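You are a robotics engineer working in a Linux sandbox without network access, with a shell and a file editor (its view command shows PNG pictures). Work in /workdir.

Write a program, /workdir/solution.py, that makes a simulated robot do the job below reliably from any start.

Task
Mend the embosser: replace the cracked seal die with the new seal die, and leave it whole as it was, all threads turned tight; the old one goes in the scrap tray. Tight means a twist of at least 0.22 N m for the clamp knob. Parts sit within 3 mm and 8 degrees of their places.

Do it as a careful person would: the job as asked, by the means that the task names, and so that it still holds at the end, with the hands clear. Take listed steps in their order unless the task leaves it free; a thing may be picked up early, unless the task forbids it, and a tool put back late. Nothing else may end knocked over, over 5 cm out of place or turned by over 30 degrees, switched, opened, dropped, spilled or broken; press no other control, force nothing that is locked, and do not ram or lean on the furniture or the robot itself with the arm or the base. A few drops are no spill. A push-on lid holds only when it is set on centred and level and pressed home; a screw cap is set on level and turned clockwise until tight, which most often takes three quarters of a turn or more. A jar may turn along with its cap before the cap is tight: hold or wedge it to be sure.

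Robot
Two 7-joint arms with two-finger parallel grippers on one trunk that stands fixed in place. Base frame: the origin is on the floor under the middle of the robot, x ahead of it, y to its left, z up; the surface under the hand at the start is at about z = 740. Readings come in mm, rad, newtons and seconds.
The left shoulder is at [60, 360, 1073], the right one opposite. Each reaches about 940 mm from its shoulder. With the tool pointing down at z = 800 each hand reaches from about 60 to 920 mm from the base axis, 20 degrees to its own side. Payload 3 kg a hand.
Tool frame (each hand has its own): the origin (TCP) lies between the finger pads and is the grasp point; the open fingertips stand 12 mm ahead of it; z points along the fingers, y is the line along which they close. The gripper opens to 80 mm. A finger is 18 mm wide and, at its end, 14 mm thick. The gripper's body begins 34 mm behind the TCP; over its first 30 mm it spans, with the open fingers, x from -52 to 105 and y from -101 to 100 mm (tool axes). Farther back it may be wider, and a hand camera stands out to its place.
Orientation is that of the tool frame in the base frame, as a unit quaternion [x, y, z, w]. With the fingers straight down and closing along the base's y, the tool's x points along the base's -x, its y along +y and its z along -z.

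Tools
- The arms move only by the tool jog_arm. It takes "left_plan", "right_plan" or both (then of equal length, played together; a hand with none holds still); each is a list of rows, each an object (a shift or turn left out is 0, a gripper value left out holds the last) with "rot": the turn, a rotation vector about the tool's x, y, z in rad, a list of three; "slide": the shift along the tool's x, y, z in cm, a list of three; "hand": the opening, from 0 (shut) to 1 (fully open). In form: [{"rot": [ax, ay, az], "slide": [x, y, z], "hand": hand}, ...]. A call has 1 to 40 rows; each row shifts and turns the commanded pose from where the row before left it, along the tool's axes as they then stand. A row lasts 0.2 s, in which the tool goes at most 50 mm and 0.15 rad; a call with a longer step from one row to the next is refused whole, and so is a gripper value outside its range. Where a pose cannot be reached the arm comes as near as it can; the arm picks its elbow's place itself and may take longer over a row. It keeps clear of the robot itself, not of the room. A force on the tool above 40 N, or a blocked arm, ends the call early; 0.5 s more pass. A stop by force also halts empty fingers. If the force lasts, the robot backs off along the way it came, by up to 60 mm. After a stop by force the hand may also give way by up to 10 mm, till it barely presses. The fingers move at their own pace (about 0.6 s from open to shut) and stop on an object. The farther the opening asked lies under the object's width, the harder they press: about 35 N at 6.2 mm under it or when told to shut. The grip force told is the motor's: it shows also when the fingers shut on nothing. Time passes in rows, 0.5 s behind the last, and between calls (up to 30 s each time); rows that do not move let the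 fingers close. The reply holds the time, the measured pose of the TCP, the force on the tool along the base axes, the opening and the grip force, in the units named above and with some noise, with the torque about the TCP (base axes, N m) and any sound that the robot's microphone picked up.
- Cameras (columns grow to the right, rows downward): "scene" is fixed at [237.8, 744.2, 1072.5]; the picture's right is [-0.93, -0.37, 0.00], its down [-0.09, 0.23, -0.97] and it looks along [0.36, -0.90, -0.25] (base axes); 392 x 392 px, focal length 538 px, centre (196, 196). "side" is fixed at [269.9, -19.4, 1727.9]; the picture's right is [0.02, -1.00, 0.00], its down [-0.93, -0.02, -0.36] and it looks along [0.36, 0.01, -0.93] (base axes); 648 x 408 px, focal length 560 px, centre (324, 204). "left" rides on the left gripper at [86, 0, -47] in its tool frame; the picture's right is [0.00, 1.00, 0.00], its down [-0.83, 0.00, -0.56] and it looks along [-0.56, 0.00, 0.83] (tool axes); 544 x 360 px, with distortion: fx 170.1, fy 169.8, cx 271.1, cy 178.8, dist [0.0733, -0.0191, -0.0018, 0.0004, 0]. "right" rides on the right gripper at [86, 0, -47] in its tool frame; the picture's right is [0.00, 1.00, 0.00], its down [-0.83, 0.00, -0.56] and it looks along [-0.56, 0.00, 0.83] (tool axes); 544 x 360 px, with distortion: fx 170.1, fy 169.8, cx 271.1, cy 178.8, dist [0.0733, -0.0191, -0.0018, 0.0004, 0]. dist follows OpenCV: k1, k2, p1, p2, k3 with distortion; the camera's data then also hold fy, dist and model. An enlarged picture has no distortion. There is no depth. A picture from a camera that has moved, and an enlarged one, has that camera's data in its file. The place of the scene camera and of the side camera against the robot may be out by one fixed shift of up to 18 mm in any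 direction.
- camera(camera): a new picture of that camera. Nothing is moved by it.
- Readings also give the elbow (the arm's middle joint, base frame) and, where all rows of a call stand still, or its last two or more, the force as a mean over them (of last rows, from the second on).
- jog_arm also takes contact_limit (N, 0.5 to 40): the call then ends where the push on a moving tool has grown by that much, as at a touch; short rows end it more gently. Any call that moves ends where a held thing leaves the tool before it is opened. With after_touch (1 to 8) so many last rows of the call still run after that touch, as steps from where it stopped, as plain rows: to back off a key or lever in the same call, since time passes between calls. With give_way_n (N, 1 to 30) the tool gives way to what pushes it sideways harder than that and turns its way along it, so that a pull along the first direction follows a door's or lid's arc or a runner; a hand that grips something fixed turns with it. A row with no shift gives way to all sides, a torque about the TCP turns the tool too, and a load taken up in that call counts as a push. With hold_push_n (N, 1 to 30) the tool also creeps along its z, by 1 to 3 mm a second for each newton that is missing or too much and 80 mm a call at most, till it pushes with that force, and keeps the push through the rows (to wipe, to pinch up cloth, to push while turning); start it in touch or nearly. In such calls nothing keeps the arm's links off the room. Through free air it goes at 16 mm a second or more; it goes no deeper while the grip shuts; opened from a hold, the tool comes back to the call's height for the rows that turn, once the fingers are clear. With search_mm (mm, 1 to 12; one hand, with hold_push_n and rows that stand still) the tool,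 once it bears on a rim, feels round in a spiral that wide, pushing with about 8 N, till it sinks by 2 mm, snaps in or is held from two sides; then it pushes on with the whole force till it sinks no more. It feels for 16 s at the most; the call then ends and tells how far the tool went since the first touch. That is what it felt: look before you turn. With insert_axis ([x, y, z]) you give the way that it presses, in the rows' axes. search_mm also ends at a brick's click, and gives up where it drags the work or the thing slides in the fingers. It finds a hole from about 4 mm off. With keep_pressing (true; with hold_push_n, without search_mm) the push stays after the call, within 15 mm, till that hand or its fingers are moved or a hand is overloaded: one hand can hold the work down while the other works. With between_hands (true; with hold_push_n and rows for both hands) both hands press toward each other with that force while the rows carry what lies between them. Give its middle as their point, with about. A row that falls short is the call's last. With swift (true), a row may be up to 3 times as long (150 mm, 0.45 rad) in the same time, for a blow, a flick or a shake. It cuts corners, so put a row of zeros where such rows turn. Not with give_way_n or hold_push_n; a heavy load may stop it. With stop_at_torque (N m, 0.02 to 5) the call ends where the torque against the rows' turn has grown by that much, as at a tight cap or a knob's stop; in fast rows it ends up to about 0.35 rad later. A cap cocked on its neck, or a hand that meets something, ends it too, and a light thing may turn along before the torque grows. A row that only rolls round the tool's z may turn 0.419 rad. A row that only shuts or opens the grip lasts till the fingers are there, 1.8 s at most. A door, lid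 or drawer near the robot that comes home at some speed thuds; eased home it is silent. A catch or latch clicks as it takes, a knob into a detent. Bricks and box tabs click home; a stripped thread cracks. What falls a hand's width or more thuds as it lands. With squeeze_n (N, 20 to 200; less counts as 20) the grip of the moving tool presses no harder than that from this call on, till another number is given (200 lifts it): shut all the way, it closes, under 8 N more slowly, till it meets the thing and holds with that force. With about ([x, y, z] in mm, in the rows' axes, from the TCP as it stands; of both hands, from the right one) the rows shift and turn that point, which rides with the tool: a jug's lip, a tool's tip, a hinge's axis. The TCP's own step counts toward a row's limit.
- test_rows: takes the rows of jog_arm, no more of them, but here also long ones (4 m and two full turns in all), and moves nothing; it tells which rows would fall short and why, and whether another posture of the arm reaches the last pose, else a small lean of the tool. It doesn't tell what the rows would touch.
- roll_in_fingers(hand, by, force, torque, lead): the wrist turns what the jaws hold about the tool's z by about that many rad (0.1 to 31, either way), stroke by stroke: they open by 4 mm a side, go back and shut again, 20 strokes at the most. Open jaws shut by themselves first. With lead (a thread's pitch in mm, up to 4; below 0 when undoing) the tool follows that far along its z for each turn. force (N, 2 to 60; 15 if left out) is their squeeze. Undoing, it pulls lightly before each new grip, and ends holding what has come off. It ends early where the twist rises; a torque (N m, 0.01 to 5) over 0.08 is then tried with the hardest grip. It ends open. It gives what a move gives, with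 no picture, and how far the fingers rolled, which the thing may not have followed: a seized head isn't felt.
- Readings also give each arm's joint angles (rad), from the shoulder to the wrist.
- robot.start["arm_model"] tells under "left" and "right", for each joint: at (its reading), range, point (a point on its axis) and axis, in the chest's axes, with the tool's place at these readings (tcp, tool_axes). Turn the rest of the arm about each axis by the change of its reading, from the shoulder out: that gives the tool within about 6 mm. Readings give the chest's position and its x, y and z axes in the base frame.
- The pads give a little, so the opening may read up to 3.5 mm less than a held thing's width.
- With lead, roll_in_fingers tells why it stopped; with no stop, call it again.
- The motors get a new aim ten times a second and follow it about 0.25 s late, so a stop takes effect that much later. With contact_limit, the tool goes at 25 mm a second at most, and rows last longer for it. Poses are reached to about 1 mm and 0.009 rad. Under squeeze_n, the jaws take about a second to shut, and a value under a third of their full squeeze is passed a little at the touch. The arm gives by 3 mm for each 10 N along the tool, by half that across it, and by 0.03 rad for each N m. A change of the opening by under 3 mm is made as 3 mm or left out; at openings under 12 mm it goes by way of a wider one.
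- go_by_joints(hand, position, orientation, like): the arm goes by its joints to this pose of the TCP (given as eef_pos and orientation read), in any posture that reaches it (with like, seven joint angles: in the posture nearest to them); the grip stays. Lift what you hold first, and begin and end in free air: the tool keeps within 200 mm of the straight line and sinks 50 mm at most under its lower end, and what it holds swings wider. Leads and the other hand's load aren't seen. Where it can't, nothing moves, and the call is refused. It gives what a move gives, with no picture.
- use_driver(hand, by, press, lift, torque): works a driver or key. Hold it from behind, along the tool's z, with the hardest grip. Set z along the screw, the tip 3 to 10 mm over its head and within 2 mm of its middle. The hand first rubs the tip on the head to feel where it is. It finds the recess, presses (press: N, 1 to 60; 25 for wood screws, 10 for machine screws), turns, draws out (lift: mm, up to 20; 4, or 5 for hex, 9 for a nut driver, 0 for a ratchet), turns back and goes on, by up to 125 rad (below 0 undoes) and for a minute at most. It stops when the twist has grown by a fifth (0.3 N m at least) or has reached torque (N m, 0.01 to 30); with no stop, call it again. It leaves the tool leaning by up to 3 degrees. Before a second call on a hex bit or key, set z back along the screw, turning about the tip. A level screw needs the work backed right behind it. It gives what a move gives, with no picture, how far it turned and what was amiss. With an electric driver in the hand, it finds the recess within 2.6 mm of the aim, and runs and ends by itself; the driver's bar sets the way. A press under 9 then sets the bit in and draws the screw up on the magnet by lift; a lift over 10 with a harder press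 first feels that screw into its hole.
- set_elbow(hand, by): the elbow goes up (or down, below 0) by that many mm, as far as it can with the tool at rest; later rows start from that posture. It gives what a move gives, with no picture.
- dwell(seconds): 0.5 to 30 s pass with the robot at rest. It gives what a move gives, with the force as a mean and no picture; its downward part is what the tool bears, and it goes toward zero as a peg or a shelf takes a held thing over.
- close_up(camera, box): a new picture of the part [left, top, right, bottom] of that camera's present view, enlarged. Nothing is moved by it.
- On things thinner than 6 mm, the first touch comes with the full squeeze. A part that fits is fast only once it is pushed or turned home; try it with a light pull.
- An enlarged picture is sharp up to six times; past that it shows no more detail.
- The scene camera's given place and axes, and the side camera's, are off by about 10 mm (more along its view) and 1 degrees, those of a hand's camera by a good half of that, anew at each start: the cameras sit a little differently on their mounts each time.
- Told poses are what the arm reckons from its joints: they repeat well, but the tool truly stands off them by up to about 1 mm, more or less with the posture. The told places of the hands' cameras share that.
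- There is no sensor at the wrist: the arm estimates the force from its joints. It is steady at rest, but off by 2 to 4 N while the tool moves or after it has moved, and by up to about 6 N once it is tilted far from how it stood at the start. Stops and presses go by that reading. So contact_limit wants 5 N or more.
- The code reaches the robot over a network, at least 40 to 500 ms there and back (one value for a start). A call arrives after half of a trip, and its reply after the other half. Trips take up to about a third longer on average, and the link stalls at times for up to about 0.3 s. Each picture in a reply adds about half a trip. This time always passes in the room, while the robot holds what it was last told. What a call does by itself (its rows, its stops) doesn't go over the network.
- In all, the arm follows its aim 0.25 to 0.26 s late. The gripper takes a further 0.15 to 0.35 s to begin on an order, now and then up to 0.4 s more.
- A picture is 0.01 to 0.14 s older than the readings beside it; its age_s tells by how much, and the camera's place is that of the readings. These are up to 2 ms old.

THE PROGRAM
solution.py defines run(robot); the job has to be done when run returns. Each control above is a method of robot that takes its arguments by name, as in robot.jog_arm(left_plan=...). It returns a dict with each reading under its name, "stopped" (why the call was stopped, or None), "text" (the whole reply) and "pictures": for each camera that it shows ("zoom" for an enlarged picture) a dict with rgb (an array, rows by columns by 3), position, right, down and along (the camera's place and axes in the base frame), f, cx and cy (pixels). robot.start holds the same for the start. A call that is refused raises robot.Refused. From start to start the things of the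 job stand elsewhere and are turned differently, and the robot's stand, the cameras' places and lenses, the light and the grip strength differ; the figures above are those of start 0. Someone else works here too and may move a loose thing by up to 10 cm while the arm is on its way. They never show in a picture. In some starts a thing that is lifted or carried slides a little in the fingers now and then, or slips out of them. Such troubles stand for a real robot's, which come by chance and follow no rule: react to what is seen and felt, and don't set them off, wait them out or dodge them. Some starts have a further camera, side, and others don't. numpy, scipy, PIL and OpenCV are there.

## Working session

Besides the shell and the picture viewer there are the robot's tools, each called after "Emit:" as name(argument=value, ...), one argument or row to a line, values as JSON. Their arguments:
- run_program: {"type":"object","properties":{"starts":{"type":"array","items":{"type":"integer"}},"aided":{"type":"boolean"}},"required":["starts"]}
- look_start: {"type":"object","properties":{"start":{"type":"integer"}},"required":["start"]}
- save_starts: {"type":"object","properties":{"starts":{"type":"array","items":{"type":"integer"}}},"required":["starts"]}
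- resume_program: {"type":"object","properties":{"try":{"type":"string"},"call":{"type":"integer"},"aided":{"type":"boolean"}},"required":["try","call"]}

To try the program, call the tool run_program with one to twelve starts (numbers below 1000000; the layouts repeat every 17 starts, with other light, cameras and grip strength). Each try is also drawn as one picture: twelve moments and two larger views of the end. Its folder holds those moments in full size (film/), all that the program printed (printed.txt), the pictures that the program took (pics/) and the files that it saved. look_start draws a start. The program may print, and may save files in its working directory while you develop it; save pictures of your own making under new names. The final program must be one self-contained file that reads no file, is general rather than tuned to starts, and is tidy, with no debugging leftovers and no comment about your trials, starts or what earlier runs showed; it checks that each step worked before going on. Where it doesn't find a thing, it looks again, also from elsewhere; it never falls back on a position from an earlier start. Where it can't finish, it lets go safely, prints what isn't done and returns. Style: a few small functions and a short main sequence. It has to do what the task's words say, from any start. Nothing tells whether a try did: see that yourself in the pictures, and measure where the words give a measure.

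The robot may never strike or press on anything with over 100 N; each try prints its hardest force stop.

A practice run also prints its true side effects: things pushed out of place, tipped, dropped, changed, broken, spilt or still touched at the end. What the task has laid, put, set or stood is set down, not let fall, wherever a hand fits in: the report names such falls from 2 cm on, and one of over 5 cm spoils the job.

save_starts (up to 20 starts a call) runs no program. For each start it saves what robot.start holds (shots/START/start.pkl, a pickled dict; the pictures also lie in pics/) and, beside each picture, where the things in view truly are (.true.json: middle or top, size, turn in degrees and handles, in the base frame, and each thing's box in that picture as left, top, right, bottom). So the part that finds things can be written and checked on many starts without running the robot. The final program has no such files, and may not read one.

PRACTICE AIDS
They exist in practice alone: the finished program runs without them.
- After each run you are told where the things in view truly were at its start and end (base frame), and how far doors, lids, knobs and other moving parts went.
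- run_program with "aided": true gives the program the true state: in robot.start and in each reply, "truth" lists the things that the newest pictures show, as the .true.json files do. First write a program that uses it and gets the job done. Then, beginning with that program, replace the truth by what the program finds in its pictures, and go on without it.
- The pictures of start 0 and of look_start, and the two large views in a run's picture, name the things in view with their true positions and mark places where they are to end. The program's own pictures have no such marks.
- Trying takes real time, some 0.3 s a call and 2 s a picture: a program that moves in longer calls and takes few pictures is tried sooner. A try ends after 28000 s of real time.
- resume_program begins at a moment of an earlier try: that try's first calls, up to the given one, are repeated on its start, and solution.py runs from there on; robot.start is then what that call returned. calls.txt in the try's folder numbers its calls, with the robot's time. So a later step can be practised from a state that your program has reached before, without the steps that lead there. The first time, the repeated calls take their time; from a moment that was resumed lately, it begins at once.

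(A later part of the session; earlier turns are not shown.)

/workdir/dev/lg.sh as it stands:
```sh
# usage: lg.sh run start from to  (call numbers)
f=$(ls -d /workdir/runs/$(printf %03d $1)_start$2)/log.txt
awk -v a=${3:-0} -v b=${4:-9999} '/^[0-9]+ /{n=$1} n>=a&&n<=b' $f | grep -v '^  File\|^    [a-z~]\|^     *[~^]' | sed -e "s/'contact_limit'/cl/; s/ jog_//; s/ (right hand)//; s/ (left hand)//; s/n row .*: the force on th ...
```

```bash
cd /workdir && cat dev/c_move.py
```

```text
# ---------------------------------------------------------------- moving

MAP_X, MAP_Y = np.meshgrid(np.arange(200, 1100, 10.0), np.arange(-700, 700, 10.0), indexing="ij")
MAP = np.dstack([MAP_X, MAP_Y, np.full_like(MAP_X, TABLE_Z)])
Hold = namedtuple("Hold", "name grip inside")


def shoulder(hand):
    return np.array([60.0, 360.0 * SIDE[hand], 1073.0])


def twist(hand, pose):
    """How far the last wrist joint would stand from the middle of its range."""
    x, y, _ = pose[:3, 3] - shoulder(hand)
    return wrap(heading(pose) - np.arctan2(y, x) + 0.865 * SIDE[hand])


def strain(hand, pose):
    """0 for an easy pose, more for a slanted one or near the arm's limits, infinite beyond them."""
    back = shoulder(hand) - pose[:3, 3] + 207 * pose[:3, 2]
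    depth = back @ pose[:3, 2]
    stretch = np.hypot(depth, norm(back - depth * pose[:3, 2]) - 88)
    slant = np.pi - lean(pose)
    turned = abs(twist(hand, pose)) + slant
    if not 380 < stretch < 714 or turned > 2.72:
        return np.inf
    return max(0, stretch - 670) / 12 + max(0, turned - 2.2) * 3 + 6 * slant


def gripper(opening):
    """Boxes (low corner, high corner) round the fingers, body, wrist and camera, in the tool frame."""
    return np.array([[[-10, -opening / 2 - 15, -8], [10, -opening / 2, 12]],
                     [[-10, opening / 2, -8], [10, opening / 2 + 15, 12]],
                     [[-11, -opening / 2 - 27, -34], [11, -opening / 2, -8]],
                     [[-11, opening / 2, -34], [11, opening / 2 + 27, -8]],
                     [[-22, -103, -60], [22, 103, -34]],
                     [[-31, -105, -108], [31, 105, -60]],
                     [[-53, -18, -108], [108, 18, -42]],
                     [[-45, -105, -165], [45, 105, -108]],
                     [[-110, -110, -330], [110, 110, -165]]])


def bottom(pose, boxes):
    """The height of the lowest corner of the boxes that ride with this pose."""
    return pose[2, 3] + (boxes * pose[2, :3]).min(1).sum(1).min()


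def gap(pose, boxes, points):
    """The least distance from the points to the boxes that ride with this pose."""
    local = apply(inv(pose), points[norm(points[:, :2] - (pose[:2, 3] - 170 * pose[:2, 2]), axis=1) < 260])[:, None]
    outside = np.maximum(0, np.maximum(boxes[:, 0] - local, local - boxes[:, 1]))
    return np.sqrt((outside ** 2).sum(2).min(initial=1e4))


def between(hand, start, goal, step):
    """Poses along the straight way, turning the way round that the wrist allows."""
    turn = wrap(heading(goal) - heading(start))
    turn -= 2 * np.pi * np.round((turn - twist(hand, goal) + twist(hand, start)) / (2 * np.pi))
    tip = Rotation.from_matrix((inv(start) @ frame(yaw=-turn) @ goal)[:3, :3]).as_rotvec()
    shift = goal[:3, 3] - start[:3, 3]
    count = int(max(norm(shift) / step, (abs(turn) + norm(tip)) / 0.14)) + 1
    return [rigid(start[:3, 3] + t * shift, Rotation.from_rotvec([0, 0, t * turn])
                  * Rotation.from_matrix(start[:3, :3]) * Rotation.from_rotvec(t * tip))
            for t in np.linspace(0, 1, count + 1)]


class Cell:
    """The robot, with one hand at work at a time, and what it has learnt about the table."""

    def __init__(self, robot):
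        self.robot, self.readings = robot, dict(robot.start)
        self.hand, self.held = None, None
        self.mounts = {hand: np.zeros(6) for hand in SIDE}
        self.base, self.bases = None, {}
        self.fitted, self.loose, self.fallen = {"old die", "head", "knob"}, {}, set()
        self.bare = np.zeros(MAP_X.shape, bool)
        self.setbacks, self.chance, self.beyond = 0, np.random.default_rng(0), []

    def call(self, control, **arguments):
        try:
            reply = getattr(self.robot, control)(**arguments)
        except self.robot.Refused as refusal:
            raise Mishap(f"the robot refused a call: {refusal}") from refusal
        self.readings.update(reply)
        if self.held and (self.opening() < self.held.grip.width - 7 or "left the tool" in (reply.get("stopped") or "")):
            name, pose, self.held = self.held.name, self.tool() @ self.held.inside, None
            self.lose(name, raised(pose, -max(0, hovering(apply(pose, RIMS[name]), self.solids()))))
            raise Mishap(f"the {name} slipped out of the fingers")
        return reply

    def jog(self, rows, **options):
        return self.call("jog_arm", **{self.hand + "_plan": rows}, **options)

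    def tool(self):
        return rigid(self.readings[self.hand + "_eef_pos"], Rotation.from_quat(self.readings[self.hand + "_orientation"]))

    def opening(self):
        return self.readings[self.hand + "_opening"]

    def whim(self):
        """A random cost after setbacks, so that a failed choice is not simply repeated."""
        return self.chance.random() * min(max(self.setbacks - 1, 0), 3)

    def balked(self, hand, pose):
        """Whether this arm has fallen short of a pose like this one."""
        return any(arm == hand and np.less(apart(goal, pose), (150, 0.3)).all() for arm, goal in self.beyond)

    def pose(self, name):
        if name == "base":
            return self.base
        return self.base @ HOME[name] if name in self.fitted else self.loose[name]

    def lose(self, name, pose):
        """Note that the thing is somewhere near this pose and may lie any way up."""
        self.loose[name] = pose
        self.fitted.discard(name)
        self.fallen.add(name)

    def points(self, name):
        return apply(self.pose(name), RIMS[name])

    def known(self, without=None):
        names = list(self.loose) + (["base", *sorted(self.fitted)] if self.base is not None else [])
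        return [name for name in names if name != without]

    def solids(self, without=None):
        """The solids of the known things but for the tray, which hides and bears little."""
        return [solid for name in self.known(without) if name != "tray" for solid in placed(SHAPES[name], self.pose(name))]

    def assembly(self):
        return SHAPES["base"] + [solid for name in sorted(self.fitted) for solid in placed(SHAPES[name], HOME[name])]

    def obstacles(self, without=None):
        """Points on the known things, and on a steep slope that rises over all that was never seen as bare table."""
        height = np.minimum(21 * cv2.distanceTransform(np.uint8(~self.bare), cv2.DIST_L2, 3), 300)
        slope = (height > 25) & (height < 300)
        return np.vstack([MAP[slope] + height[slope, None] * [0, 0, 1], *map(self.points, self.known(without))])

    def follow(self, goal, step, **options):
        """Send the rows of the straight way to the goal; True where a force ended them."""
        path = between(self.hand, self.tool(), goal, step)
        steps = [inv(a) @ b for a, b in zip(path, path[1:])]
        rows = [{"slide": (s[:3, 3] / 10).tolist(), "rot": Rotation.from_matrix(s[:3, :3]).as_rotvec().tolist()}
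                for s in steps]
        return any("force" in (self.jog(rows[first:first + 40], **options)["stopped"] or "")
                   for first in range(0, len(rows), 40))

    def move(self, goal, step=40):
        """Go straight to the goal through free air."""
        for _ in range(2):
            if self.follow(goal, step):
                raise Mishap("the arm met something on its way")
            distance, angle = apart(self.tool(), goal)
            if distance < 6 and angle < 0.08:
                return
            self.call("set_elbow", hand=self.hand, by=300)
        self.beyond.append((self.hand, goal))
        raise Mishap("the arm stopped short of its goal")

    def feel(self, goal, force):
        """Go slowly toward the goal till something is touched: how far above the goal that was."""
        self.follow(goal, 3, contact_limit=force)
        return self.tool()[2, 3] - goal[2, 3]

    def rise(self, height):
        """Go straight up to this height over the table, or as near as the arm comes."""
        if self.tool()[2, 3] < TABLE_Z + height - 5:
            self.follow(raised(self.tool(), TABLE_Z + height - self.tool()[2, 3]), 20)

    def travel(self, goal):
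        """Go up, across at the lowest height that clears everything, and down."""
        start, boxes, points = self.tool(), gripper(self.opening()), self.obstacles()
        stops = [goal]
        if self.held:
            load = apply(self.held.inside, RIMS[self.held.name])
            boxes = np.r_[boxes, [[load.min(0), load.max(0)]]]
        if apart(start, goal)[1] > 0.1 or norm((start - goal)[:2, 3]) > 5:
            for z in np.arange(TABLE_Z + 70, TABLE_Z + 400, 10):
                ends = [raised(pose, max(0, z - pose[2, 3])) for pose in (start, goal)]
                if all(min(bottom(pose, boxes) - TABLE_Z, gap(pose, boxes, points)) > 14
                       for pose in between(self.hand, *ends, 10)):
                    break
            stops = [end for end, own in zip(ends, (start, goal)) if end[2, 3] > own[2, 3] + 1] + stops
        for stop in stops:
            self.move(stop, 25 if self.held else 40)

    def grip(self, opening):
        self.jog([{"hand": min(opening / 80, 1.0)}])

    def stand_back(self):
        self.rise(230)
        self.move(frame(560, 500 * SIDE[self.hand], TABLE_Z + 240) @ DOWN)

    def look(self, points=None, screen=()):
        """A wide view, whose bare table goes on the map, or an enlarged view of these points."""
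        mount = self.mounts[self.hand]
        fingers = [(np.array(list(product(*box.T))), BLACK) for box in gripper(self.opening())[:4]]
        screen = placed(fingers, self.tool()) + list(screen)
        if points is None:
            view = View(self.call("camera", camera=self.hand)["pictures"][self.hand], mount, screen)
            table = cv2.erode(np.uint8(view.colours() == TABLE), np.ones((3, 3)), borderValue=0)
            table[int(0.8 * len(table)):] = 0
            self.bare |= cv2.remap(table, np.float32(view.pixels(MAP)), None, cv2.INTER_NEAREST) > 0
            return view
        wide = self.wide_view()
        pixels = wide.pixels(points)
        half = np.clip((np.ptp(pixels, axis=0) / wide.size).max() * 0.5 + 0.04, 0.12, 0.5) * wide.size
        centre = np.clip(middle(pixels), half, wide.size - half)
        box = np.round(np.r_[centre - half, centre + half]).astype(int).tolist()
        return View(self.call("close_up", camera=self.hand, box=box)["pictures"]["zoom"], mount, screen)

    def wide_view(self):
        """The geometry of the hand's camera as it now stands, without a new picture."""
        start = self.robot.start
        view = View(start["pictures"][self.hand], self.mounts[self.hand])
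        first = rigid(start[self.hand + "_eef_pos"], Rotation.from_quat(start[self.hand + "_orientation"]))
        view.told = self.tool() @ inv(first) @ view.told
        return view
```

```bash
cd /workdir && cat dev/d_task.py
```

```text
# ---------------------------------------------------------------- finding

FLAT = [6, 6, 0.01, 1e-4, 1e-4, 0.3]
NEARBY = [2, 2, 2, 0.02, 0.02, 0.1]
ANY_WAY = [8, 8, 8, 0.2, 0.2, 0.3]
LOOKOUTS = [(600, 100, 0), (540, 220, 0.3), (640, 250, -1.2), (600, -80, 0.6)]


def could_lie(cell, points, others):
    """Whether a thing with these points would be amid bare table, and neither in the air nor inside another."""
    row, column = np.maximum((middle(points) - MAP[0, 0])[:2] // 10 - 5, 0).astype(int)
    return (cell.bare[row:row + 11, column:column + 11].sum() > 45
            and hovering(points, others) < 12 and hovering(middle(points)[None], others) > 0)


def spot(cell, view, name, near=(620, 0), within=480, least=0.7):
    """Recognise a thing in a wide view and note its rough pose: its likely poses, none if it is not there."""
    fallen, others = name in cell.fallen, [] if name == "base" else cell.solids(without=name)
    attitudes = [attitude for _, attitude in (RESTS[name] if fallen else [UPRIGHT])]
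    yaws = turns(5 if name == "knob" and not fallen else 12 if "die" in name else 24)
    rests = [frame(yaw=yaw) @ standing(name, attitude, TABLE_Z + z)
             for attitude, yaw, z in product(attitudes, yaws, (0, 22, 42, 64, 92) if fallen else (0,))]

    def allowed(pose):
        if not 300 < pose[0, 3] < 960 or norm(pose[:2, 3] - near) > within:
            return False
        return not fallen or could_lie(cell, apply(pose, RIMS[name]), others)

    tray = placed(SHAPES["tray"], cell.loose["tray"]) if "tray" in cell.known(without=name) else []
    found = recognise(view, cell.assembly() if name == "base" else SHAPES[name], rests, allowed, others + tray)
    if not found or found[0][0] < least:
        return []
    pose = found[0][1]
    if name == "base":
        cell.base = pose
    else:
        cell.loose[name] = pose
    cell.bare |= (abs(MAP - middle(cell.points(name))) < np.ptp(cell.points(name), axis=0) / 2 + 25)[..., :2].all(2)
    here = [guess for _, guess in found if norm(apply(guess, middle(RIMS[name])) - middle(cell.points(name))) < 40]
    return [guess for attitude in attitudes for guess in [g for g in here if g[2, :3] @ attitude[2, :3] > 0.99][:7]]


def survey(cell, names):
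    """Look with both hands' cameras from where they stand, and search for what they do not show."""
    missing = set(names)
    for cell.hand in SIDE:
        view = cell.look()
        missing -= {name for name in names if name in missing and spot(cell, view, name)}
    for name in sorted(missing):
        search(cell, name)


def search(cell, name):
    """Look over the table from one place after another till the thing is seen clearly, or else at all."""
    hands = [cell.hand] if cell.held else sorted(SIDE, key=lambda hand: hand != cell.hand)
    for least, hand, (x, y, yaw) in product((0.8, 0.7), hands, LOOKOUTS):
        use(cell, hand)
        cell.rise(280)
        cell.move(frame(x, y * SIDE[hand], TABLE_Z + 290, yaw * SIDE[hand], 0.15) @ DOWN)
        if spot(cell, cell.look(), name, least=least):
            return
    raise Failure(f"the {name} could not be found")


def use(cell, hand):
    """Make this the working hand, with its elbow up and the other hand out of its way."""
    cell.hand = "left" if hand == "right" else "right"
    if abs(cell.tool()[1, 3]) < 450:
        cell.stand_back()
    cell.hand, cell.base = hand, cell.bases.get(hand, cell.base)
    if abs(cell.readings[hand + "_joint angles"][2]) > 0.9:
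        cell.call("set_elbow", hand=hand, by=300)


def visit(cell, target, yaw, aside=60):
    """Go to a clear pose, turned about like this, that holds the camera over the target or that far short of it."""
    points, boxes, options = cell.obstacles(), gripper(80), []
    for turn, height, back, way in product(turns(12), (100, 140, 180), (30, 60, 90, 120), (0, 50, 100, 150)):
        cost = abs(wrap(turn)) * 1.5 + height / 60 + abs(back - aside) / 25 + way / 20 + cell.whim()
        home = shoulder(cell.hand)[:2] - target[:2]
        pose = frame(*(target[:2] + way * home / norm(home)), target[2] + height, yaw + turn) @ frame(86 - back) @ DOWN
        options.append((cost + strain(cell.hand, pose), pose))
    for cost, pose in sorted(options, key=lambda option: option[0]):
        if cost < np.inf and gap(pose, boxes, points) > (60 if cell.held or cell.fallen else 25):
            return cell.travel(pose)
    raise Mishap("there is no place to look from")


def calibrate(cell):
    """See the embosser from several sides, to learn both its pose and how this hand's camera sits."""
    views, side = [], -SIDE[cell.hand]
    for yaw, aside in ((-1.0 * side, 30), (0, 90), (1.4 * side, 60), (2.9 * side, 120)):
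        visit(cell, cell.base[:3, 3] + [0, 0, 60], yaw, aside)
        if not views:
            wide = cell.look()
            if not cell.bases:
                spot(cell, wide, "base", cell.base[:2, 3], 80)
        views.append(cell.look(apply(cell.base, corners_of(cell.assembly()))))
    _, rough = best_fit(views, cell.assembly(), [cell.base @ frame(yaw=yaw) for yaw in (-0.1, 0, 0.1)],
                        [15, 15, 0.01, 1e-4, 1e-4, 0.3], (16, 12, 10, 7))
    seen, base = fit(views, cell.assembly(), rough, FLAT, (10, 7, 4, 2, 1.5, 1.5), cell.mounts[cell.hand])
    if seen < 0.5:
        cell.mounts[cell.hand][:] = 0
        raise Mishap("the embosser's outline does not fit the pictures")
    cell.base = cell.bases[cell.hand] = base
    for name in ("new die", "tray"):
        if name in cell.loose and name not in cell.fallen:
            spot(cell, wide, name, cell.loose[name][:2, 3], 50)


def work_with(cell, hand):
    use(cell, hand)
    if hand not in cell.bases:
        calibrate(cell)


def measure(cell, name, yaws=(0,)):
    """Fit a loose thing in an enlarged view from where the hand stands; False if it is not where it was."""
    pose = cell.loose[name]
    load = placed(SHAPES[cell.held.name], cell.tool() @ cell.held.inside) if cell.held else []
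    seen, found = best_fit([cell.look(cell.points(name), load)], SHAPES[name], [pose @ frame(yaw=yaw) for yaw in yaws], FLAT)
    if seen > 0.45:
        cell.loose[name] = found
    return seen > 0.45


def examine(cell, name, guesses):
    """Find out from three sides how a fallen thing lies; False if none of the guesses fits."""
    points, others, views = cell.points(name), cell.solids(without=name), []
    for yaw in (-1.9, 0.2, 2.3) if twist(cell.hand, cell.tool()) < 0 else (2.3, 0.2, -1.9):
        visit(cell, middle(points), heading(cell.tool()) - twist(cell.hand, cell.tool()) + yaw - 0.2, 120)
        views.append(cell.look(points, others))
    fits = [fit(views, SHAPES[name], guess, ANY_WAY, (12, 9, 7, 5, 4, 3, 2, 1.5, 1.2)) for guess in guesses]
    scores = [seen - 0.03 * min(abs(hovering(apply(pose, RIMS[name]), others)), 5) for seen, pose in fits]
    if max(scores) < 0.52:
        return False
    pose = fits[np.argmax(scores)][1]
    if name == "new die":
        pose = max((pose, pose @ frame(z=DIE_HEIGHT, roll=np.pi)), key=lambda die: engraving(views, die))
    cell.loose[name] = pose
    cell.fallen.discard(name)
    return True


def locate(cell, name):
    """Measure a loose thing from right above it, following it if it has been moved."""
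    for attempt in range(4):
        before = cell.points(name)
        if name in RESTS and (attempt > 1 or lean(cell.loose[name]) > 0.1 or before[:, 2].min() > TABLE_Z + 8):
            cell.fallen.add(name)
        fallen = name in cell.fallen
        awkward = {hand: abs(norm((middle(before) - shoulder(hand))[:2]) - 600) for hand in SIDE}
        if fallen and not cell.held and awkward[cell.hand] > 190:
            work_with(cell, min(SIDE, key=awkward.get))
        visit(cell, np.r_[middle(before)[:2], before[:, 2].max() + 50 * fallen], heading(cell.tool()))
        guesses = spot(cell, cell.look(), name, middle(before)[:2], 400 if fallen else 200)
        if guesses and norm(middle(cell.points(name)) - middle(before)) > 40:
            continue
        yaws = turns(8) if "die" in name else (-0.15, 0, 0.15)
        if guesses and (examine(cell, name, guesses) if fallen else measure(cell, name, yaws)):
            return
        if fallen or not guesses:
            hand = cell.hand
            with suppress(Failure if attempt < 2 else ()):
                search(cell, name)
            use(cell, hand)
    raise Mishap(f"the {name} could not be measured")


def inspect_load(cell):
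    """Measure how the held thing now sits in the fingers."""
    name, pose = cell.held.name, cell.tool() @ cell.held.inside
    guesses = [raised(pose, z) @ frame(yaw=yaw)
               for z, yaw in product((0, -3.5, 3.5), (0, -0.15, 0.15) if "die" in name else (0,))]
    seen, found = best_fit([cell.look(apply(pose, RIMS[name]))], SHAPES[name], guesses, [2, 2, 2, 0.015, 0.015, 0.1])
    if seen > 0.5:
        cell.held = cell.held._replace(inside=inv(cell.tool()) @ found)


def seated(cell, name):
    """Look whether a part of the embosser sits in its place."""
    pose = cell.pose(name)
    guesses = [pose @ frame(z=z, yaw=yaw) for z, yaw in product((0, 5), (0, -0.26, 0.26) if name == "knob" else (0,))]
    seen, found = best_fit([cell.look(cell.points(name), cell.solids(without=name))], SHAPES[name], guesses, NEARBY)
    distance, angle = apart(pose, found)
    return seen > 0.45 and (distance < 5 if name == "knob" else distance < 3 and angle < 0.14)


def in_tray(cell, name):
    """Look whether the thing lies in the tray."""
    for thing in (name, "tray"):
        if thing in cell.fallen or not measure(cell, thing):
            locate(cell, thing)
    inside = apply(inv(cell.loose["tray"]), cell.points(name))
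    return (abs(inside[:, :2]) < RIMS["tray"][:, :2].max(0)).all() and inside[:, 2].min() < 9


# ---------------------------------------------------------------- planning

LAST_RESORT = 100


@cache
def grasps(name):
    """(cost, grip, tool pose in the thing's frame) for all slants at which the open gripper clears the thing."""
    found = []
    for rank, grip in enumerate(GRIPS[name]):
        for yaw, tilt in product(grip.yaws, turns(48)):
            grasp = frame(*grip.centre, roll=grip.roll) @ frame(yaw=yaw, tilt=tilt) @ frame(z=grip.back) @ DOWN
            if gap(grasp, gripper(grip.width + 10), RIMS[name]) > 0.5:
                found.append((2 * rank + (1.5 * abs(wrap(2 * yaw)) if "die" in name else 0), grip, grasp))
    return found


def pinches(name, pose):
    """Like grasps, but from straight above however the thing lies: the last resort where it is hemmed in."""
    points, found = apply(pose, RIMS[name]), []
    for yaw in turns(24):
        tool = frame(*middle(points)[:2], max(middle(points)[2], points[:, 2].min() + 13.5), yaw) @ DOWN
        width = 2 * abs(apply(inv(tool), points)[:, 1]).max()
        if width < 60 and gap(tool, gripper(width + 10), points) > 0.5:
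            found.append((LAST_RESORT, Grip(width), inv(pose) @ tool))
    return found


def effort(hand, pose, grip, points, floor):
    """The cost of having the fingers at this pose, over this floor: the arm's strain and the want of room."""
    boxes = gripper(grip.width + 10)
    if pose[2, 2] > -0.55 or bottom(pose, boxes) < floor + 1 or strain(hand, pose) == np.inf:
        return np.inf
    room = gap(pose, boxes, points[points[:, 2] > bottom(pose, boxes) + 2])
    return strain(hand, pose) + (max(0, 25 - room) / 4 if room > 3 else np.inf)


def plan(cell, name, where, hands, least):
    """The cheapest (hand, grip, tool pose on the thing, goal) that takes the thing there for less than least."""
    points = cell.obstacles(without=name)
    if cell.held:
        picks = [(0, cell.hand, cell.held.grip, inv(cell.held.inside))]
    else:
        pose, floor = cell.pose(name), cell.points(name)[:, 2].min()
        picks = [(cost + effort(hand, pose @ grasp, grip, points, floor) + 0.5 * (hand != cell.hand) + cell.whim()
                  + LAST_RESORT * cell.balked(hand, pose @ grasp), hand, grip, grasp)
                 for hand, (cost, grip, grasp) in product(hands, grasps(name) + pinches(name, pose))]
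    if where == "embosser" or name in cell.fitted:
        picks = [pick for pick in picks if pick[2] is GRIPS[name][0] and lean(pick[3]) > np.pi - 0.08]
    goals = [(cost, goal, apply(goal, RIMS[name])[:, 2].min())
             for cost, goal in sorted(targets(cell, name, where), key=lambda goal: goal[0])]
    best = None
    for pick_cost, hand, grip, grasp in sorted(picks, key=lambda pick: pick[0]):
        for goal_cost, goal, floor in goals:
            if pick_cost + goal_cost >= least:
                break
            cost = pick_cost + goal_cost + effort(hand, goal @ grasp, grip, points, floor)
            if cost < least:
                least, best = cost, (hand, grip, grasp, goal)
    return best


def resting_places(cell, name):
    """Roomy places on the table, with costs that favour those within both hands' easy reach, and standing upright."""
    points, places = cell.obstacles(without=name)[::2, :2], []
    now = cell.tool() @ cell.held.inside if cell.held else cell.pose(name)
    roomy, nearest = (75, 440) if lean(now) < 0.5 else (180, 500)
    for place in MAP[::3, ::3][cell.bare[::3, ::3]]:
        reach = np.array([norm((place - shoulder(hand))[:2]) for hand in SIDE])
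        room = norm(points - place[:2], axis=1).min() - RIMS[name][:, 0].max()
        if room > 35 and place[0] > 420 and reach.min() > nearest and reach.max() < 900:
            places.append((norm((place - now[:3, 3])[:2]) / 200 + max(0, roomy - room) / 10 + cell.whim()
                           + np.maximum(0, abs(reach - 630) - 110).sum() / 30, frame(*place[:2], 0, heading(cell.base))))
    liked = 2 * cell.whim()
    rests = [(30 * rank + 20 * abs(tilt) + abs(wrap(yaw - liked)), standing(name, frame(yaw=yaw, tilt=tilt) @ attitude))
             for (rank, attitude), tilt, yaw in product(RESTS[name], (0, -0.26, 0.26), turns(8))]
    return [(cost + extra, place @ rest) for (cost, place), (extra, rest)
            in product(sorted(places, key=lambda place: place[0])[:40], rests)]


def targets(cell, name, where):
    if where == "table":
        return resting_places(cell, name)
    if where == "tray":
        return [(np.hypot(x, y) / 12, cell.loose["tray"] @ frame(x, y, 4, yaw))
                for x, y, yaw in product((-14, 0, 14), (-24, -12, 0, 12, 24), turns(12))]
    if name == "knob":
        return [(0, cell.base @ HOME[name] @ frame(z=THREAD_LENGTH, yaw=yaw)) for yaw in turns(16)]
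    return [(0, cell.base @ HOME[name])]


def route(cell, name, where, hands):
    """Plan to take the thing there in one go or, failing that, to a better place or attitude on the table."""
    for place, limit in ((where, LAST_RESORT), ("table", np.inf)):
        best = plan(cell, name, place, hands, limit)
        if best:
            return place, *best
    raise Mishap(f"the {name} cannot be reached")


# ---------------------------------------------------------------- handling

def seize(cell, name, grip, grasp):
    """Look at the thing once more from just above, go down round it and shut the fingers."""
    cell.grip(grip.width + 11)
    cell.travel(cell.pose(name) @ grasp @ frame(z=-60 if name == "head" else -35))
    if name in cell.loose and not measure(cell, name):
        raise Mishap(f"the {name} has been moved")
    pose = cell.pose(name)
    cell.move(pose @ grasp @ frame(z=-22), 15)
    if cell.feel(pose @ grasp, 7) > 3:
        raise Mishap(f"the fingers met something over the {name}")
    if name == "knob" and apart(pose, cell.base @ HOME[name])[0] < 12:
        unscrew(cell)
        pose = cell.tool() @ inv(grasp)
    cell.grip(0)
    if grip.centre is None:
        grip = Grip(max(cell.opening(), 15))
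    if abs(cell.opening() - grip.width) > 4:
        raise Mishap(f"the fingers did not close on the {name}")
    cell.held = Hold(name, grip, inv(cell.tool()) @ pose)
    cell.fitted.discard(name)
    cell.loose.pop(name, None)


def roll_up(cell):
    """Stand the head up from its side by leading its dome over its lower edge; False where there is no room."""
    lying, points = cell.loose["head"], cell.obstacles(without="head")
    edge = frame(y=-19 * np.sign(lying[2, 1]))
    poses = [lying @ edge @ frame(roll=-np.sign(lying[2, 1]) * angle) @ inv(edge) for angle in np.linspace(0, lean(lying), 9)]
    options = []
    for hand, yaw in product(SIDE, DOME_GRIP.yaws):
        yaw += np.arctan2(lying[1, 0], lying[0, 0])
        tools = [frame(*apply(pose, np.array(DOME_GRIP.centre)), yaw) @ frame(z=DOME_GRIP.back) @ DOWN for pose in poses]
        options.append((max(effort(hand, tool, DOME_GRIP, points, TABLE_Z) for tool in tools) + (hand != cell.hand), hand, tools))
    cost, hand, tools = min(options, key=lambda option: option[0])
    if cost == np.inf or gap(poses[-1], np.array([[RIMS["head"].min(0), RIMS["head"].max(0)]]), points) < 15:
        return False
    work_with(cell, hand)
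    seize(cell, "head", DOME_GRIP, inv(lying) @ tools[0])
    shift = cell.tool() - tools[0]
    for tool, pose in zip(tools[1:], poses[1:]):
        cell.held = cell.held._replace(inside=inv(tool) @ pose)
        cell.move(raised(frame(*shift[:2, 3]) @ tool, 1.5), 4)
    let_go(cell, cell.tool() @ cell.held.inside)
    cell.move(raised(cell.tool(), 60), 15)
    cell.lose("head", cell.pose("head"))
    return True


def pick(cell, name, where):
    located = name in cell.fallen or lean(cell.pose(name)) > 0.1
    if located:
        locate(cell, name)
    if name == "head" and abs(cell.pose(name)[2, 1]) > 0.95 and roll_up(cell):
        locate(cell, name)
    work_with(cell, route(cell, name, where, SIDE)[1])
    if where == "tray":
        locate(cell, "tray")
    if name in cell.loose and not located:
        locate(cell, name)
    seize(cell, name, *route(cell, name, where, [cell.hand])[2:4])
    pose = cell.tool() @ cell.held.inside
    on_post = name == "head" and norm((pose - cell.base)[:2, 3]) < 10
    cell.move(raised(cell.tool(), cell.base[2, 3] + 115 - pose[2, 3] if on_post else 20), 6)


def let_go(cell, pose):
    """Open the fingers from the held thing, which stays at this pose."""
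    held, cell.held = cell.held, None
    cell.loose[held.name] = pose
    cell.grip(held.grip.width + 11)


def unscrew(cell):
    for force in (30, 30, 30, 30, 45, 60, 60):
        reply = cell.call("roll_in_fingers", hand=cell.hand, by=-31, lead=-THREAD_PITCH, force=force)
        if "come off" in (reply["stopped"] or ""):
            return
        if cell.opening() < 25:
            break
    raise Mishap("the knob did not come off")


def tighten(cell, knob):
    """Centre the open fingers on the knob and turn it down till the wrist feels the torque."""
    grip, drawn_in = GRIPS["knob"][0], 0.0
    cell.move(frame(*apply(knob, np.array(grip.centre)) + [0, 0, grip.back], heading(cell.tool())) @ DOWN, 3)
    for _ in range(4):
        reply = cell.call("roll_in_fingers", hand=cell.hand, by=31, lead=THREAD_PITCH, force=15, torque=TIGHT_TORQUE)
        drawn_in += reply["fingers rolled"] / (2 * np.pi) * THREAD_PITCH
        if "rose to the torque" in (reply["stopped"] or ""):
            if drawn_in < THREAD_LENGTH - 1.5:
                raise Mishap("the knob jammed before it was down")
            return
    raise Mishap("the knob did not get tight")


def sink(cell, name, goal):
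    """Lower the held part into its fit, feeling for the opening where it lands on a rim."""
    for _ in range(4):
        if cell.feel(raised(cell.tool(), goal[2, 3] - 3 - cell.tool()[2, 3]), 5) < 5.5:
            return
        cell.jog([{}] * 5, hold_push_n={"head": 2, "knob": 5}.get(name, 8), search_mm=3)
    raise Mishap(f"the {name} did not go into its place")


def put(cell, name, where):
    """Set the held thing down and look at it; True if it is now where it was meant to go."""
    place, _, _, grasp, goal = route(cell, name, where, [cell.hand])
    rim = {"head": 64, "knob": 7}.get(name, 6) if place == "embosser" else 24 if place == "tray" else 0
    cell.travel(raised(goal @ grasp, rim + 20))
    if place == "tray":
        before = cell.loose["tray"]
        if not measure(cell, "tray") or apart(before, cell.loose["tray"])[0] > 6:
            locate(cell, "tray")
            raise Mishap("the tray has been moved")
    inspect_load(cell)
    tool = goal @ inv(cell.held.inside)
    cell.move(raised(tool, rim + 6), 8)
    if place == "embosser":
        sink(cell, name, tool)
    elif cell.feel(raised(tool, -0.5), 6) > 6:
        cell.bare &= norm(MAP[..., :2] - goal[:2, 3], axis=2) > 25
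        raise Mishap(f"the {name} met something on the way down")
    let_go(cell, frame(*(cell.tool() @ cell.held.inside - goal)[:2, 3]) @ goal)
    if place == "embosser":
        pose = cell.loose.pop(name)
        cell.fitted.add(name)
        if name == "knob":
            tighten(cell, pose)
    cell.move(raised(cell.tool(), 60), 15)
    if lean(goal) > 0.1 or lean(cell.tool()) < np.pi - 0.5:
        cell.lose(name, cell.pose(name))
        if place == "table":
            return False
    if not {"embosser": seated, "tray": in_tray, "table": measure}[place](cell, name):
        cell.lose(name, cell.pose(name))
        raise Mishap(f"the {name} is not where it was put")
    return place == where


def bring(cell, name, where):
    """Take a part to the table, the tray or its place in the embosser, by way of the table where need be."""
    troubled = False
    for cell.setbacks in range(TRIES):
        try:
            if troubled and not cell.held:
                cell.grip(max(cell.opening(), GRIPS[name][0].width + 11))
                cell.rise(160)
                if where == "tray" and cell.setbacks > 3 and name in cell.loose and in_tray(cell, name):
                    return
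            regrip = cell.held and cell.setbacks % 2 == 0
            if not cell.held:
                pick(cell, name, where)
            troubled = False
            if put(cell, name, "table" if regrip else where) and (where == "table" or not regrip):
                return
        except Mishap as mishap:
            print("Trying again:", mishap)
            troubled = True
    raise Failure(f"the {name} could not be brought to the {where}")


def withdraw(cell):
    """Set down what is still held and take the hand clear."""
    with suppress(Mishap, Failure):
        if cell.held:
            put(cell, cell.held.name, "table")
    with suppress(Mishap):
        if cell.held:
            cell.feel(raised(cell.tool(), TABLE_Z + 13 - cell.tool()[2, 3]), 6)
            let_go(cell, cell.tool() @ cell.held.inside)
        cell.stand_back()


STEPS = [("knob", "table"), ("head", "table"), ("old die", "tray"),
         ("new die", "embosser"), ("head", "embosser"), ("knob", "embosser")]


def run(robot):
    cell, steps = Cell(robot), list(STEPS)
    try:
        survey(cell, ["base", "tray", "new die"])
        while steps:
            bring(cell, *steps[0])
            steps.pop(0)
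        print("The embosser is mended.")
    except (Mishap, Failure) as trouble:
        print(f"Stopped: {trouble}. Not done:", ", ".join(f"{name} to the {where}" for name, where in steps))
    withdraw(cell)
```

```bash
cd /workdir && cat dev/ld.py dev/z_dev.py dev/build.sh dev/t_spot.py dev/sub.py; ls runs | tail -80; du -sh runs; nproc
```

```text
import pickle,sys,time,glob
sys.path.insert(0,'/workdir/dev')
from clean import *
from mont import mont
TN={'base':'embosser head','head':'embosser head','knob':'clamp knob','old die':'cracked seal die','new die':'seal die','tray':'scrap tray'}
def load(run):
    run,_,st=str(run).partition('_')
    f=glob.glob(f'/workdir/runs/{int(run):03d}_start{st or "*"}/shots.pkl')[0]
    d=pickle.load(open(f,'rb'))
    for s in d['shots']: s['rgb']=cv2.imdecode(s['rgb'],1); s['base0']=d['base0']; s['run']=run+'_'+st
    return {s['n']:s for s in d['shots']},d
def true(s,name):
    t=s['truth'].get(TN[name])
    if name=='base': t=s['base0']
    if t is None: return None
    p=frame(*t['centre'],np.radians(t['yaw']+90))
    return p@frame(-2.5 if 'die' in name else 0,0,{'base':-66,'head':-26,'knob':-12,'tray':-14}.get(name,-8),np.pi/8 if name=='knob' else 0)
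def undist(s):
    rgb=s['rgb']; f=s['f']
    if 'dist' in s:
        lens = np.array([[f, 0, s["cx"]], [0, s["fy"], s["cy"]], [0, 0, 1]]); plain = np.array([[f, 0, s["cx"]], [0, f, s["cy"]], [0, 0, 1]])
        rgb=cv2.remap(rgb,*cv2.initUndistortRectifyMap(lens,np.array(s["dist"],float),None,plain,rgb.shape[1::-1],cv2.CV_32FC1),cv2.INTER_LINEAR)
    return rgb.copy()
def overlay(s,v,shape,reach=None,k=1):
    im=cv2.resize(undist(s),None,fx=k,fy=k,interpolation=cv2.INTER_CUBIC)
    pts,nm,_=outline(v,shape)
    for p in v.pixels(pts): cv2.circle(im,tuple(np.int32(np.round(((p+.5)*k-.5)*16))),16,(0,255,255),-1,shift=4)
    if reach:
        _,_,px,seen=edges(v,shape,reach)
        for p in px[seen]: cv2.circle(im,tuple(np.int32(np.round(((p+.5)*k-.5)*16))),16,(255,0,255),-1,shift=4)
    cv2.putText(im,f"{s['run']}:{s['n']}",(3,14),0,0.5,(255,255,0),1)
    return im
def assembly(fitted): return SHAPES["base"] + [solid for name in sorted(fitted) for solid in placed(SHAPES[name], HOME[name])]
if __name__=='__main__':
    S,_=load(sys.argv[1]); ims=[]
    for n in sys.argv[2:]:
        i=S[int(n)]['rgb'].copy(); cv2.putText(i,n,(3,14),0,0.5,(255,255,0),1); ims.append(i)
    mont(ims,'/tmp/m.png',3)


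# ================= development wrapper (not part of the final program)
import warnings as _w; _w.simplefilter("ignore")
import pickle as _pk, traceback as _tb, time as _tm, json as _js
_TN={'base':'embosser head','head':'embosser head','knob':'clamp knob','old die':'cracked seal die','new die':'seal die','tray':'scrap tray'}
class _Proxy:
    def __init__(s,r):
        s._r=r; s.start=r.start; s.Refused=r.Refused; s.n=0; s.truth={}; s.shots=[]; s.last=dict(r.start); s.note(r.start); s.f=open('log.txt','w'); s.base0=None
    def note(s,r):
        for t in r.get('truth',[]) or []:
            if 'centre' in t: s.truth[t['name']]=dict(t,n=s.n)
    def log(s,*a): print(*a,file=s.f,flush=True)
    def __getattr__(s,name):
        def f(**kw):
            s.n+=1; r=getattr(s._r,name)(**kw); s.note(r); s.last.update(r)
            h=kw.get('hand') or kw.get('camera') or ('left' if 'left_plan' in kw else 'right')
            if name in('camera','close_up'):
                p=dict(list(r['pictures'].values())[0]); p['rgb']=cv2.imencode('.png',p['rgb'],[cv2.IMWRITE_PNG_COMPRESSION,3])[1]
                st=[x.name for x in _tb.extract_stack()]
                p.update(n=s.n,hand=h,truth=dict(s.truth),tool=_C.tool(),opening=_C.opening(),mount=_C.mounts[h].copy(),stack=st[-7:-1],held=_C.held and (_C.held.name,_C.held.inside,_C.held.grip.width),fitted=set(_C.fitted),fallen=set(_C.fallen),loose=dict(_C.loose),base=_C.base); s.shots.append(p)
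                s.log(s.n,name,h,'<',st[-4],st[-5])
            else:
                o={k:v for k,v in kw.items() if not k.endswith('_plan') and k!='hand'}
                pl=kw.get(h+'_plan'); ex=[l[:140] for l in r['text'].split('\n') if not l.startswith(('left_','right_','chest','time_s','stops so')) and 'joints allow' not in l and l!=r['stopped'] and not l.startswith('stopped')]
                R=Rotation.from_quat(r[h+'_orientation']).as_matrix()
                s.log(s.n,name[:4],'t%.0f'%r['time_s'],h[0],len(pl) if pl else '',o or '',r[h+'_eef_pos'],'yaw %.0f'%np.degrees(np.arctan2(-R[0,1],R[1,1])),'F',r[h+'_contact_force'],'Mz',r[h+'_moment'][2],'op',r[h+'_opening'],r[h+'_grip_force'],'q',*['%.1f'%r[h+'_joint angles'][i] for i in (0,1,2,6)],(r['stopped'] or '').split(';')[0][-75:],ex or '')
            return r
        return f
def _true(name):
    t=_P.truth.get(_TN[name])
    if name=='base': t=_P.base0
    if t is None: return None
    a=np.radians(t['yaw']+90); p=frame(*t['centre'],a)
    return p@frame(-2.5 if 'die' in name else 0,0,{'base':-66,'head':-26,'knob':-12,'tray':-14}.get(name,-8),np.pi/8 if name=='knob' else 0)
def _err(name,pose):
    t=_true(name)
    e=Rotation.from_matrix(pose[:3,:3]).as_euler('ZYX',degrees=True)
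    s='%s at %s ypr %s'%(name,np.round(pose[:3,3],1),np.round(e,1))
    if t is None: return s
    per={'knob':8,'tray':2}.get(name,1); T=_P.truth[_TN[name]] if name!='base' else {}
    if (T.get('tilt') or 0)>8 or lean(pose)>0.15:
        return s+' MID %s lean %.0f TRUE %s yaw %s tilt %s (n%s)'%(np.round(middle(apply(pose,RIMS[name])),1),np.degrees(lean(pose)),T.get('centre'),T.get('yaw'),T.get('tilt'),T.get('n'))
    return s+' ERR %s %.1f'%(np.round(pose[:3,3]-t[:3,3],1),np.degrees(wrap(per*(heading(pose)-heading(t)))/per))
def _wrap(fn,after):
    f=globals()[fn]
    def g(*a,**k):
        t=_tm.process_time(); r=f(*a,**k); after(r,_tm.process_time()-t,*a,**k); return r
    globals()[fn]=g
_seen=[]
_last=[None]
_wrap('fit',lambda r,t,*a,**k:_seen.append(round(float(r[0]),2)))
_wrap('best_fit',lambda r,t,*a,**k:_last.__setitem__(0,r[1]))
_wrap('recognise',lambda r,t,*a,**k:_seen.append(round(float(r[0][0]),2) if r else 0))
def _pop():
    s=list(_seen); _seen.clear(); return s if len(s)<10 else sorted(s)[::-1][:8]+['of %d'%len(s)]
_wrap('spot',lambda r,t,c,v,n,*a,**k:_P.log('   spot',n,len(r),_pop(),_err(n,c.pose(n)) if r else '','%.1fs'%t))
_wrap('measure',lambda r,t,c,n,*a,**k:_P.log('   measure',bool(r),_pop(),_err(n,c.pose(n)),'%.1fs'%t))
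_wrap('examine',lambda r,t,c,n,*a,**k:_P.log('   examine',bool(r),_pop(),_err(n,c.pose(n)),'%.1fs'%t))
_wrap('engraving',lambda r,t,*a,**k:_P.log('   engraving %.3f'%r))
_wrap('in_tray',lambda r,t,*a,**k:_P.log('   in_tray',r))
_wrap('calibrate',lambda r,t,c:_P.log('   calibrate',c.hand,_pop(),_err('base',c.base),np.round(c.mounts[c.hand][:3],1),np.round(np.degrees(c.mounts[c.hand][3:]),2),'%.1fs'%t))
_wrap('route',lambda r,t,c,n,w,h:_P.log('   route',n,w,'->',r[0],r[1],'grip w%.0f'%r[2].width,'grasp yaw %.0f lean %.0f'%(np.degrees(heading(r[3])),180-np.degrees(lean(r[3]))),'goal',np.round(r[4][:3,3]),'yaw %.0f lean %.0f'%(np.degrees(heading(r[4])),np.degrees(lean(r[4]))),'%.1fs'%t))
_il=inspect_load
def inspect_load(c):
    e=c.tool()@c.held.inside; _il(c); _P.log('   load',_pop(),'EXPECT',_err(c.held.name,e),'\n        FIT',_err(c.held.name,_last[0]))
_wrap('seated',lambda r,t,c,n:_P.log('   seated',r,_pop(),_err(n,_last[0]),'off',np.round(apart(c.pose(n),_last[0]),2)))
_Cell=Cell
def Cell(robot):
    global _C
    _C=_Cell(robot); return _C
_run=run; _print=print
def print(*a,**k):
    _print(*a,**k)
    if 'file' not in k: _P.log('>>>',*a)
def run(robot):
    global _P
    _P=_Proxy(robot); _P.base0=_P.truth.get('embosser head')
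    try: globals().get('_test',_run)(_P)
    except Exception: _P.log(_tb.format_exc()); _print(_tb.format_exc()[-600:])
    finally: _pk.dump(dict(shots=_P.shots,bare=_C.bare,base0=_P.base0),open('shots.pkl','wb'))
cd /workdir; cat dev/a_geom.py dev/b_vision.py dev/c_move.py dev/d_task.py > dev/clean.py
if [ "$1" = clean ]; then cp dev/clean.py solution.py; else cat dev/clean.py dev/z_dev.py $1 > solution.py; fi
python3 -m py_compile solution.py; date
import sys; sys.path.insert(0,'/workdir/dev')
from ld import *
import clean as C, re
_r=C.recognise; last=[0]
def rec(*a):
    r=_r(*a); last[0]=r[0][0] if r else 0; return r
C.recognise=rec
def cell_of(s):
    class R: start={}
    c=Cell(R()); c.hand=s['hand']; c.base=s['base']; c.fitted=set(s['fitted']); c.loose=dict(s['loose']); return c
def view_of(s):
    fingers = [(np.array(list(product(*box.T))), BLACK) for box in gripper(s['opening'])[:4]]
    return View(s,s['mount'],placed(fingers,s['tool']))
if __name__=='__main__':
  res={}
  for f in sorted(glob.glob('/workdir/runs/02[1-3]_*/shots.pkl')):
    m=re.search(r'/0(\d+)_start(\d+)',f); S,d=load(m[1]+'_'+m[2])
    for n,s in S.items():
        if 'dist' not in s or s['base'] is None or (s['run']=='21_11' and n>60) or n<13: continue
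        v=view_of(s)
        for name in s['loose']:
            t=s['truth'].get(TN[name])
            if t is None or t['n']!=n or t.get('tilt',0)>5 or name not in ('knob','old die','head','new die'): continue
            P=true(s,name); px=v.pixels(apply(P,RIMS[name]))
            if (px<5).any() or (px>[539,230]).any() or norm(P[:2,3]-s['loose'][name][:2,3])>30: continue
            c=cell_of(s); g=spot(c,v,name,P[:2,3],200)
            e=norm(g[0][:2,3]-P[:2,3]) if g else -1
            res.setdefault(name,[]).append((round(last[0],2),round(e),s['run'],n))
  for k,v in res.items():
    print(k,len(v),'low',sorted(v)[:8],'\n   far',sorted(v,key=lambda x:-x[1])[:6])
def sub(path,pairs):
    s=open('/workdir/dev/'+path).read()
    for a,b in pairs:
        assert s.count(a)==1,(path,a,s.count(a))
        s=s.replace(a,b)
    open('/workdir/dev/'+path,'w').write(s)
003_start0
004_start0
005_start0
006_start0
007_start0
008_start0
009_start0
010_start0
011_start0
012_start0
013_start0
014_start0
015_start0
015_start3
015_start4
016_start4
017_start0
017_start3
017_start4
018_start0
019_start0
019_start1
019_start4
020_start1
020_start10
020_start2
020_start5
020_start6
020_start7
020_start8
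020_start9
021_start11
021_start12
021_start13
021_start14
021_start15
021_start16
021_start2
021_start3
021_start5
022_start17
022_start18
022_start19
022_start20
022_start21
022_start22
022_start23
022_start24
022_start25
022_start26
022_start27
022_start28
023_start15
023_start28
024_start0
024_start3
025_start0
025_start3
025_start5
026_start1
026_start2
026_start4
026_start6
026_start8
026_start9
027_start1
027_start10
027_start12
027_start4
027_start6
027_start8
028_start1
029_start1
030_start1
031_start11
031_start13
031_start14
031_start15
031_start16
031_start7
2.3G	runs
2
```

```bash
cd /workdir && bash dev/lg.sh 031 16 40 112 170
```

```text
ls: cannot access '/workdir/runs/025_start16': No such file or directory
awk: fatal: cannot open file `/log.txt' for reading: No such file or directory
```

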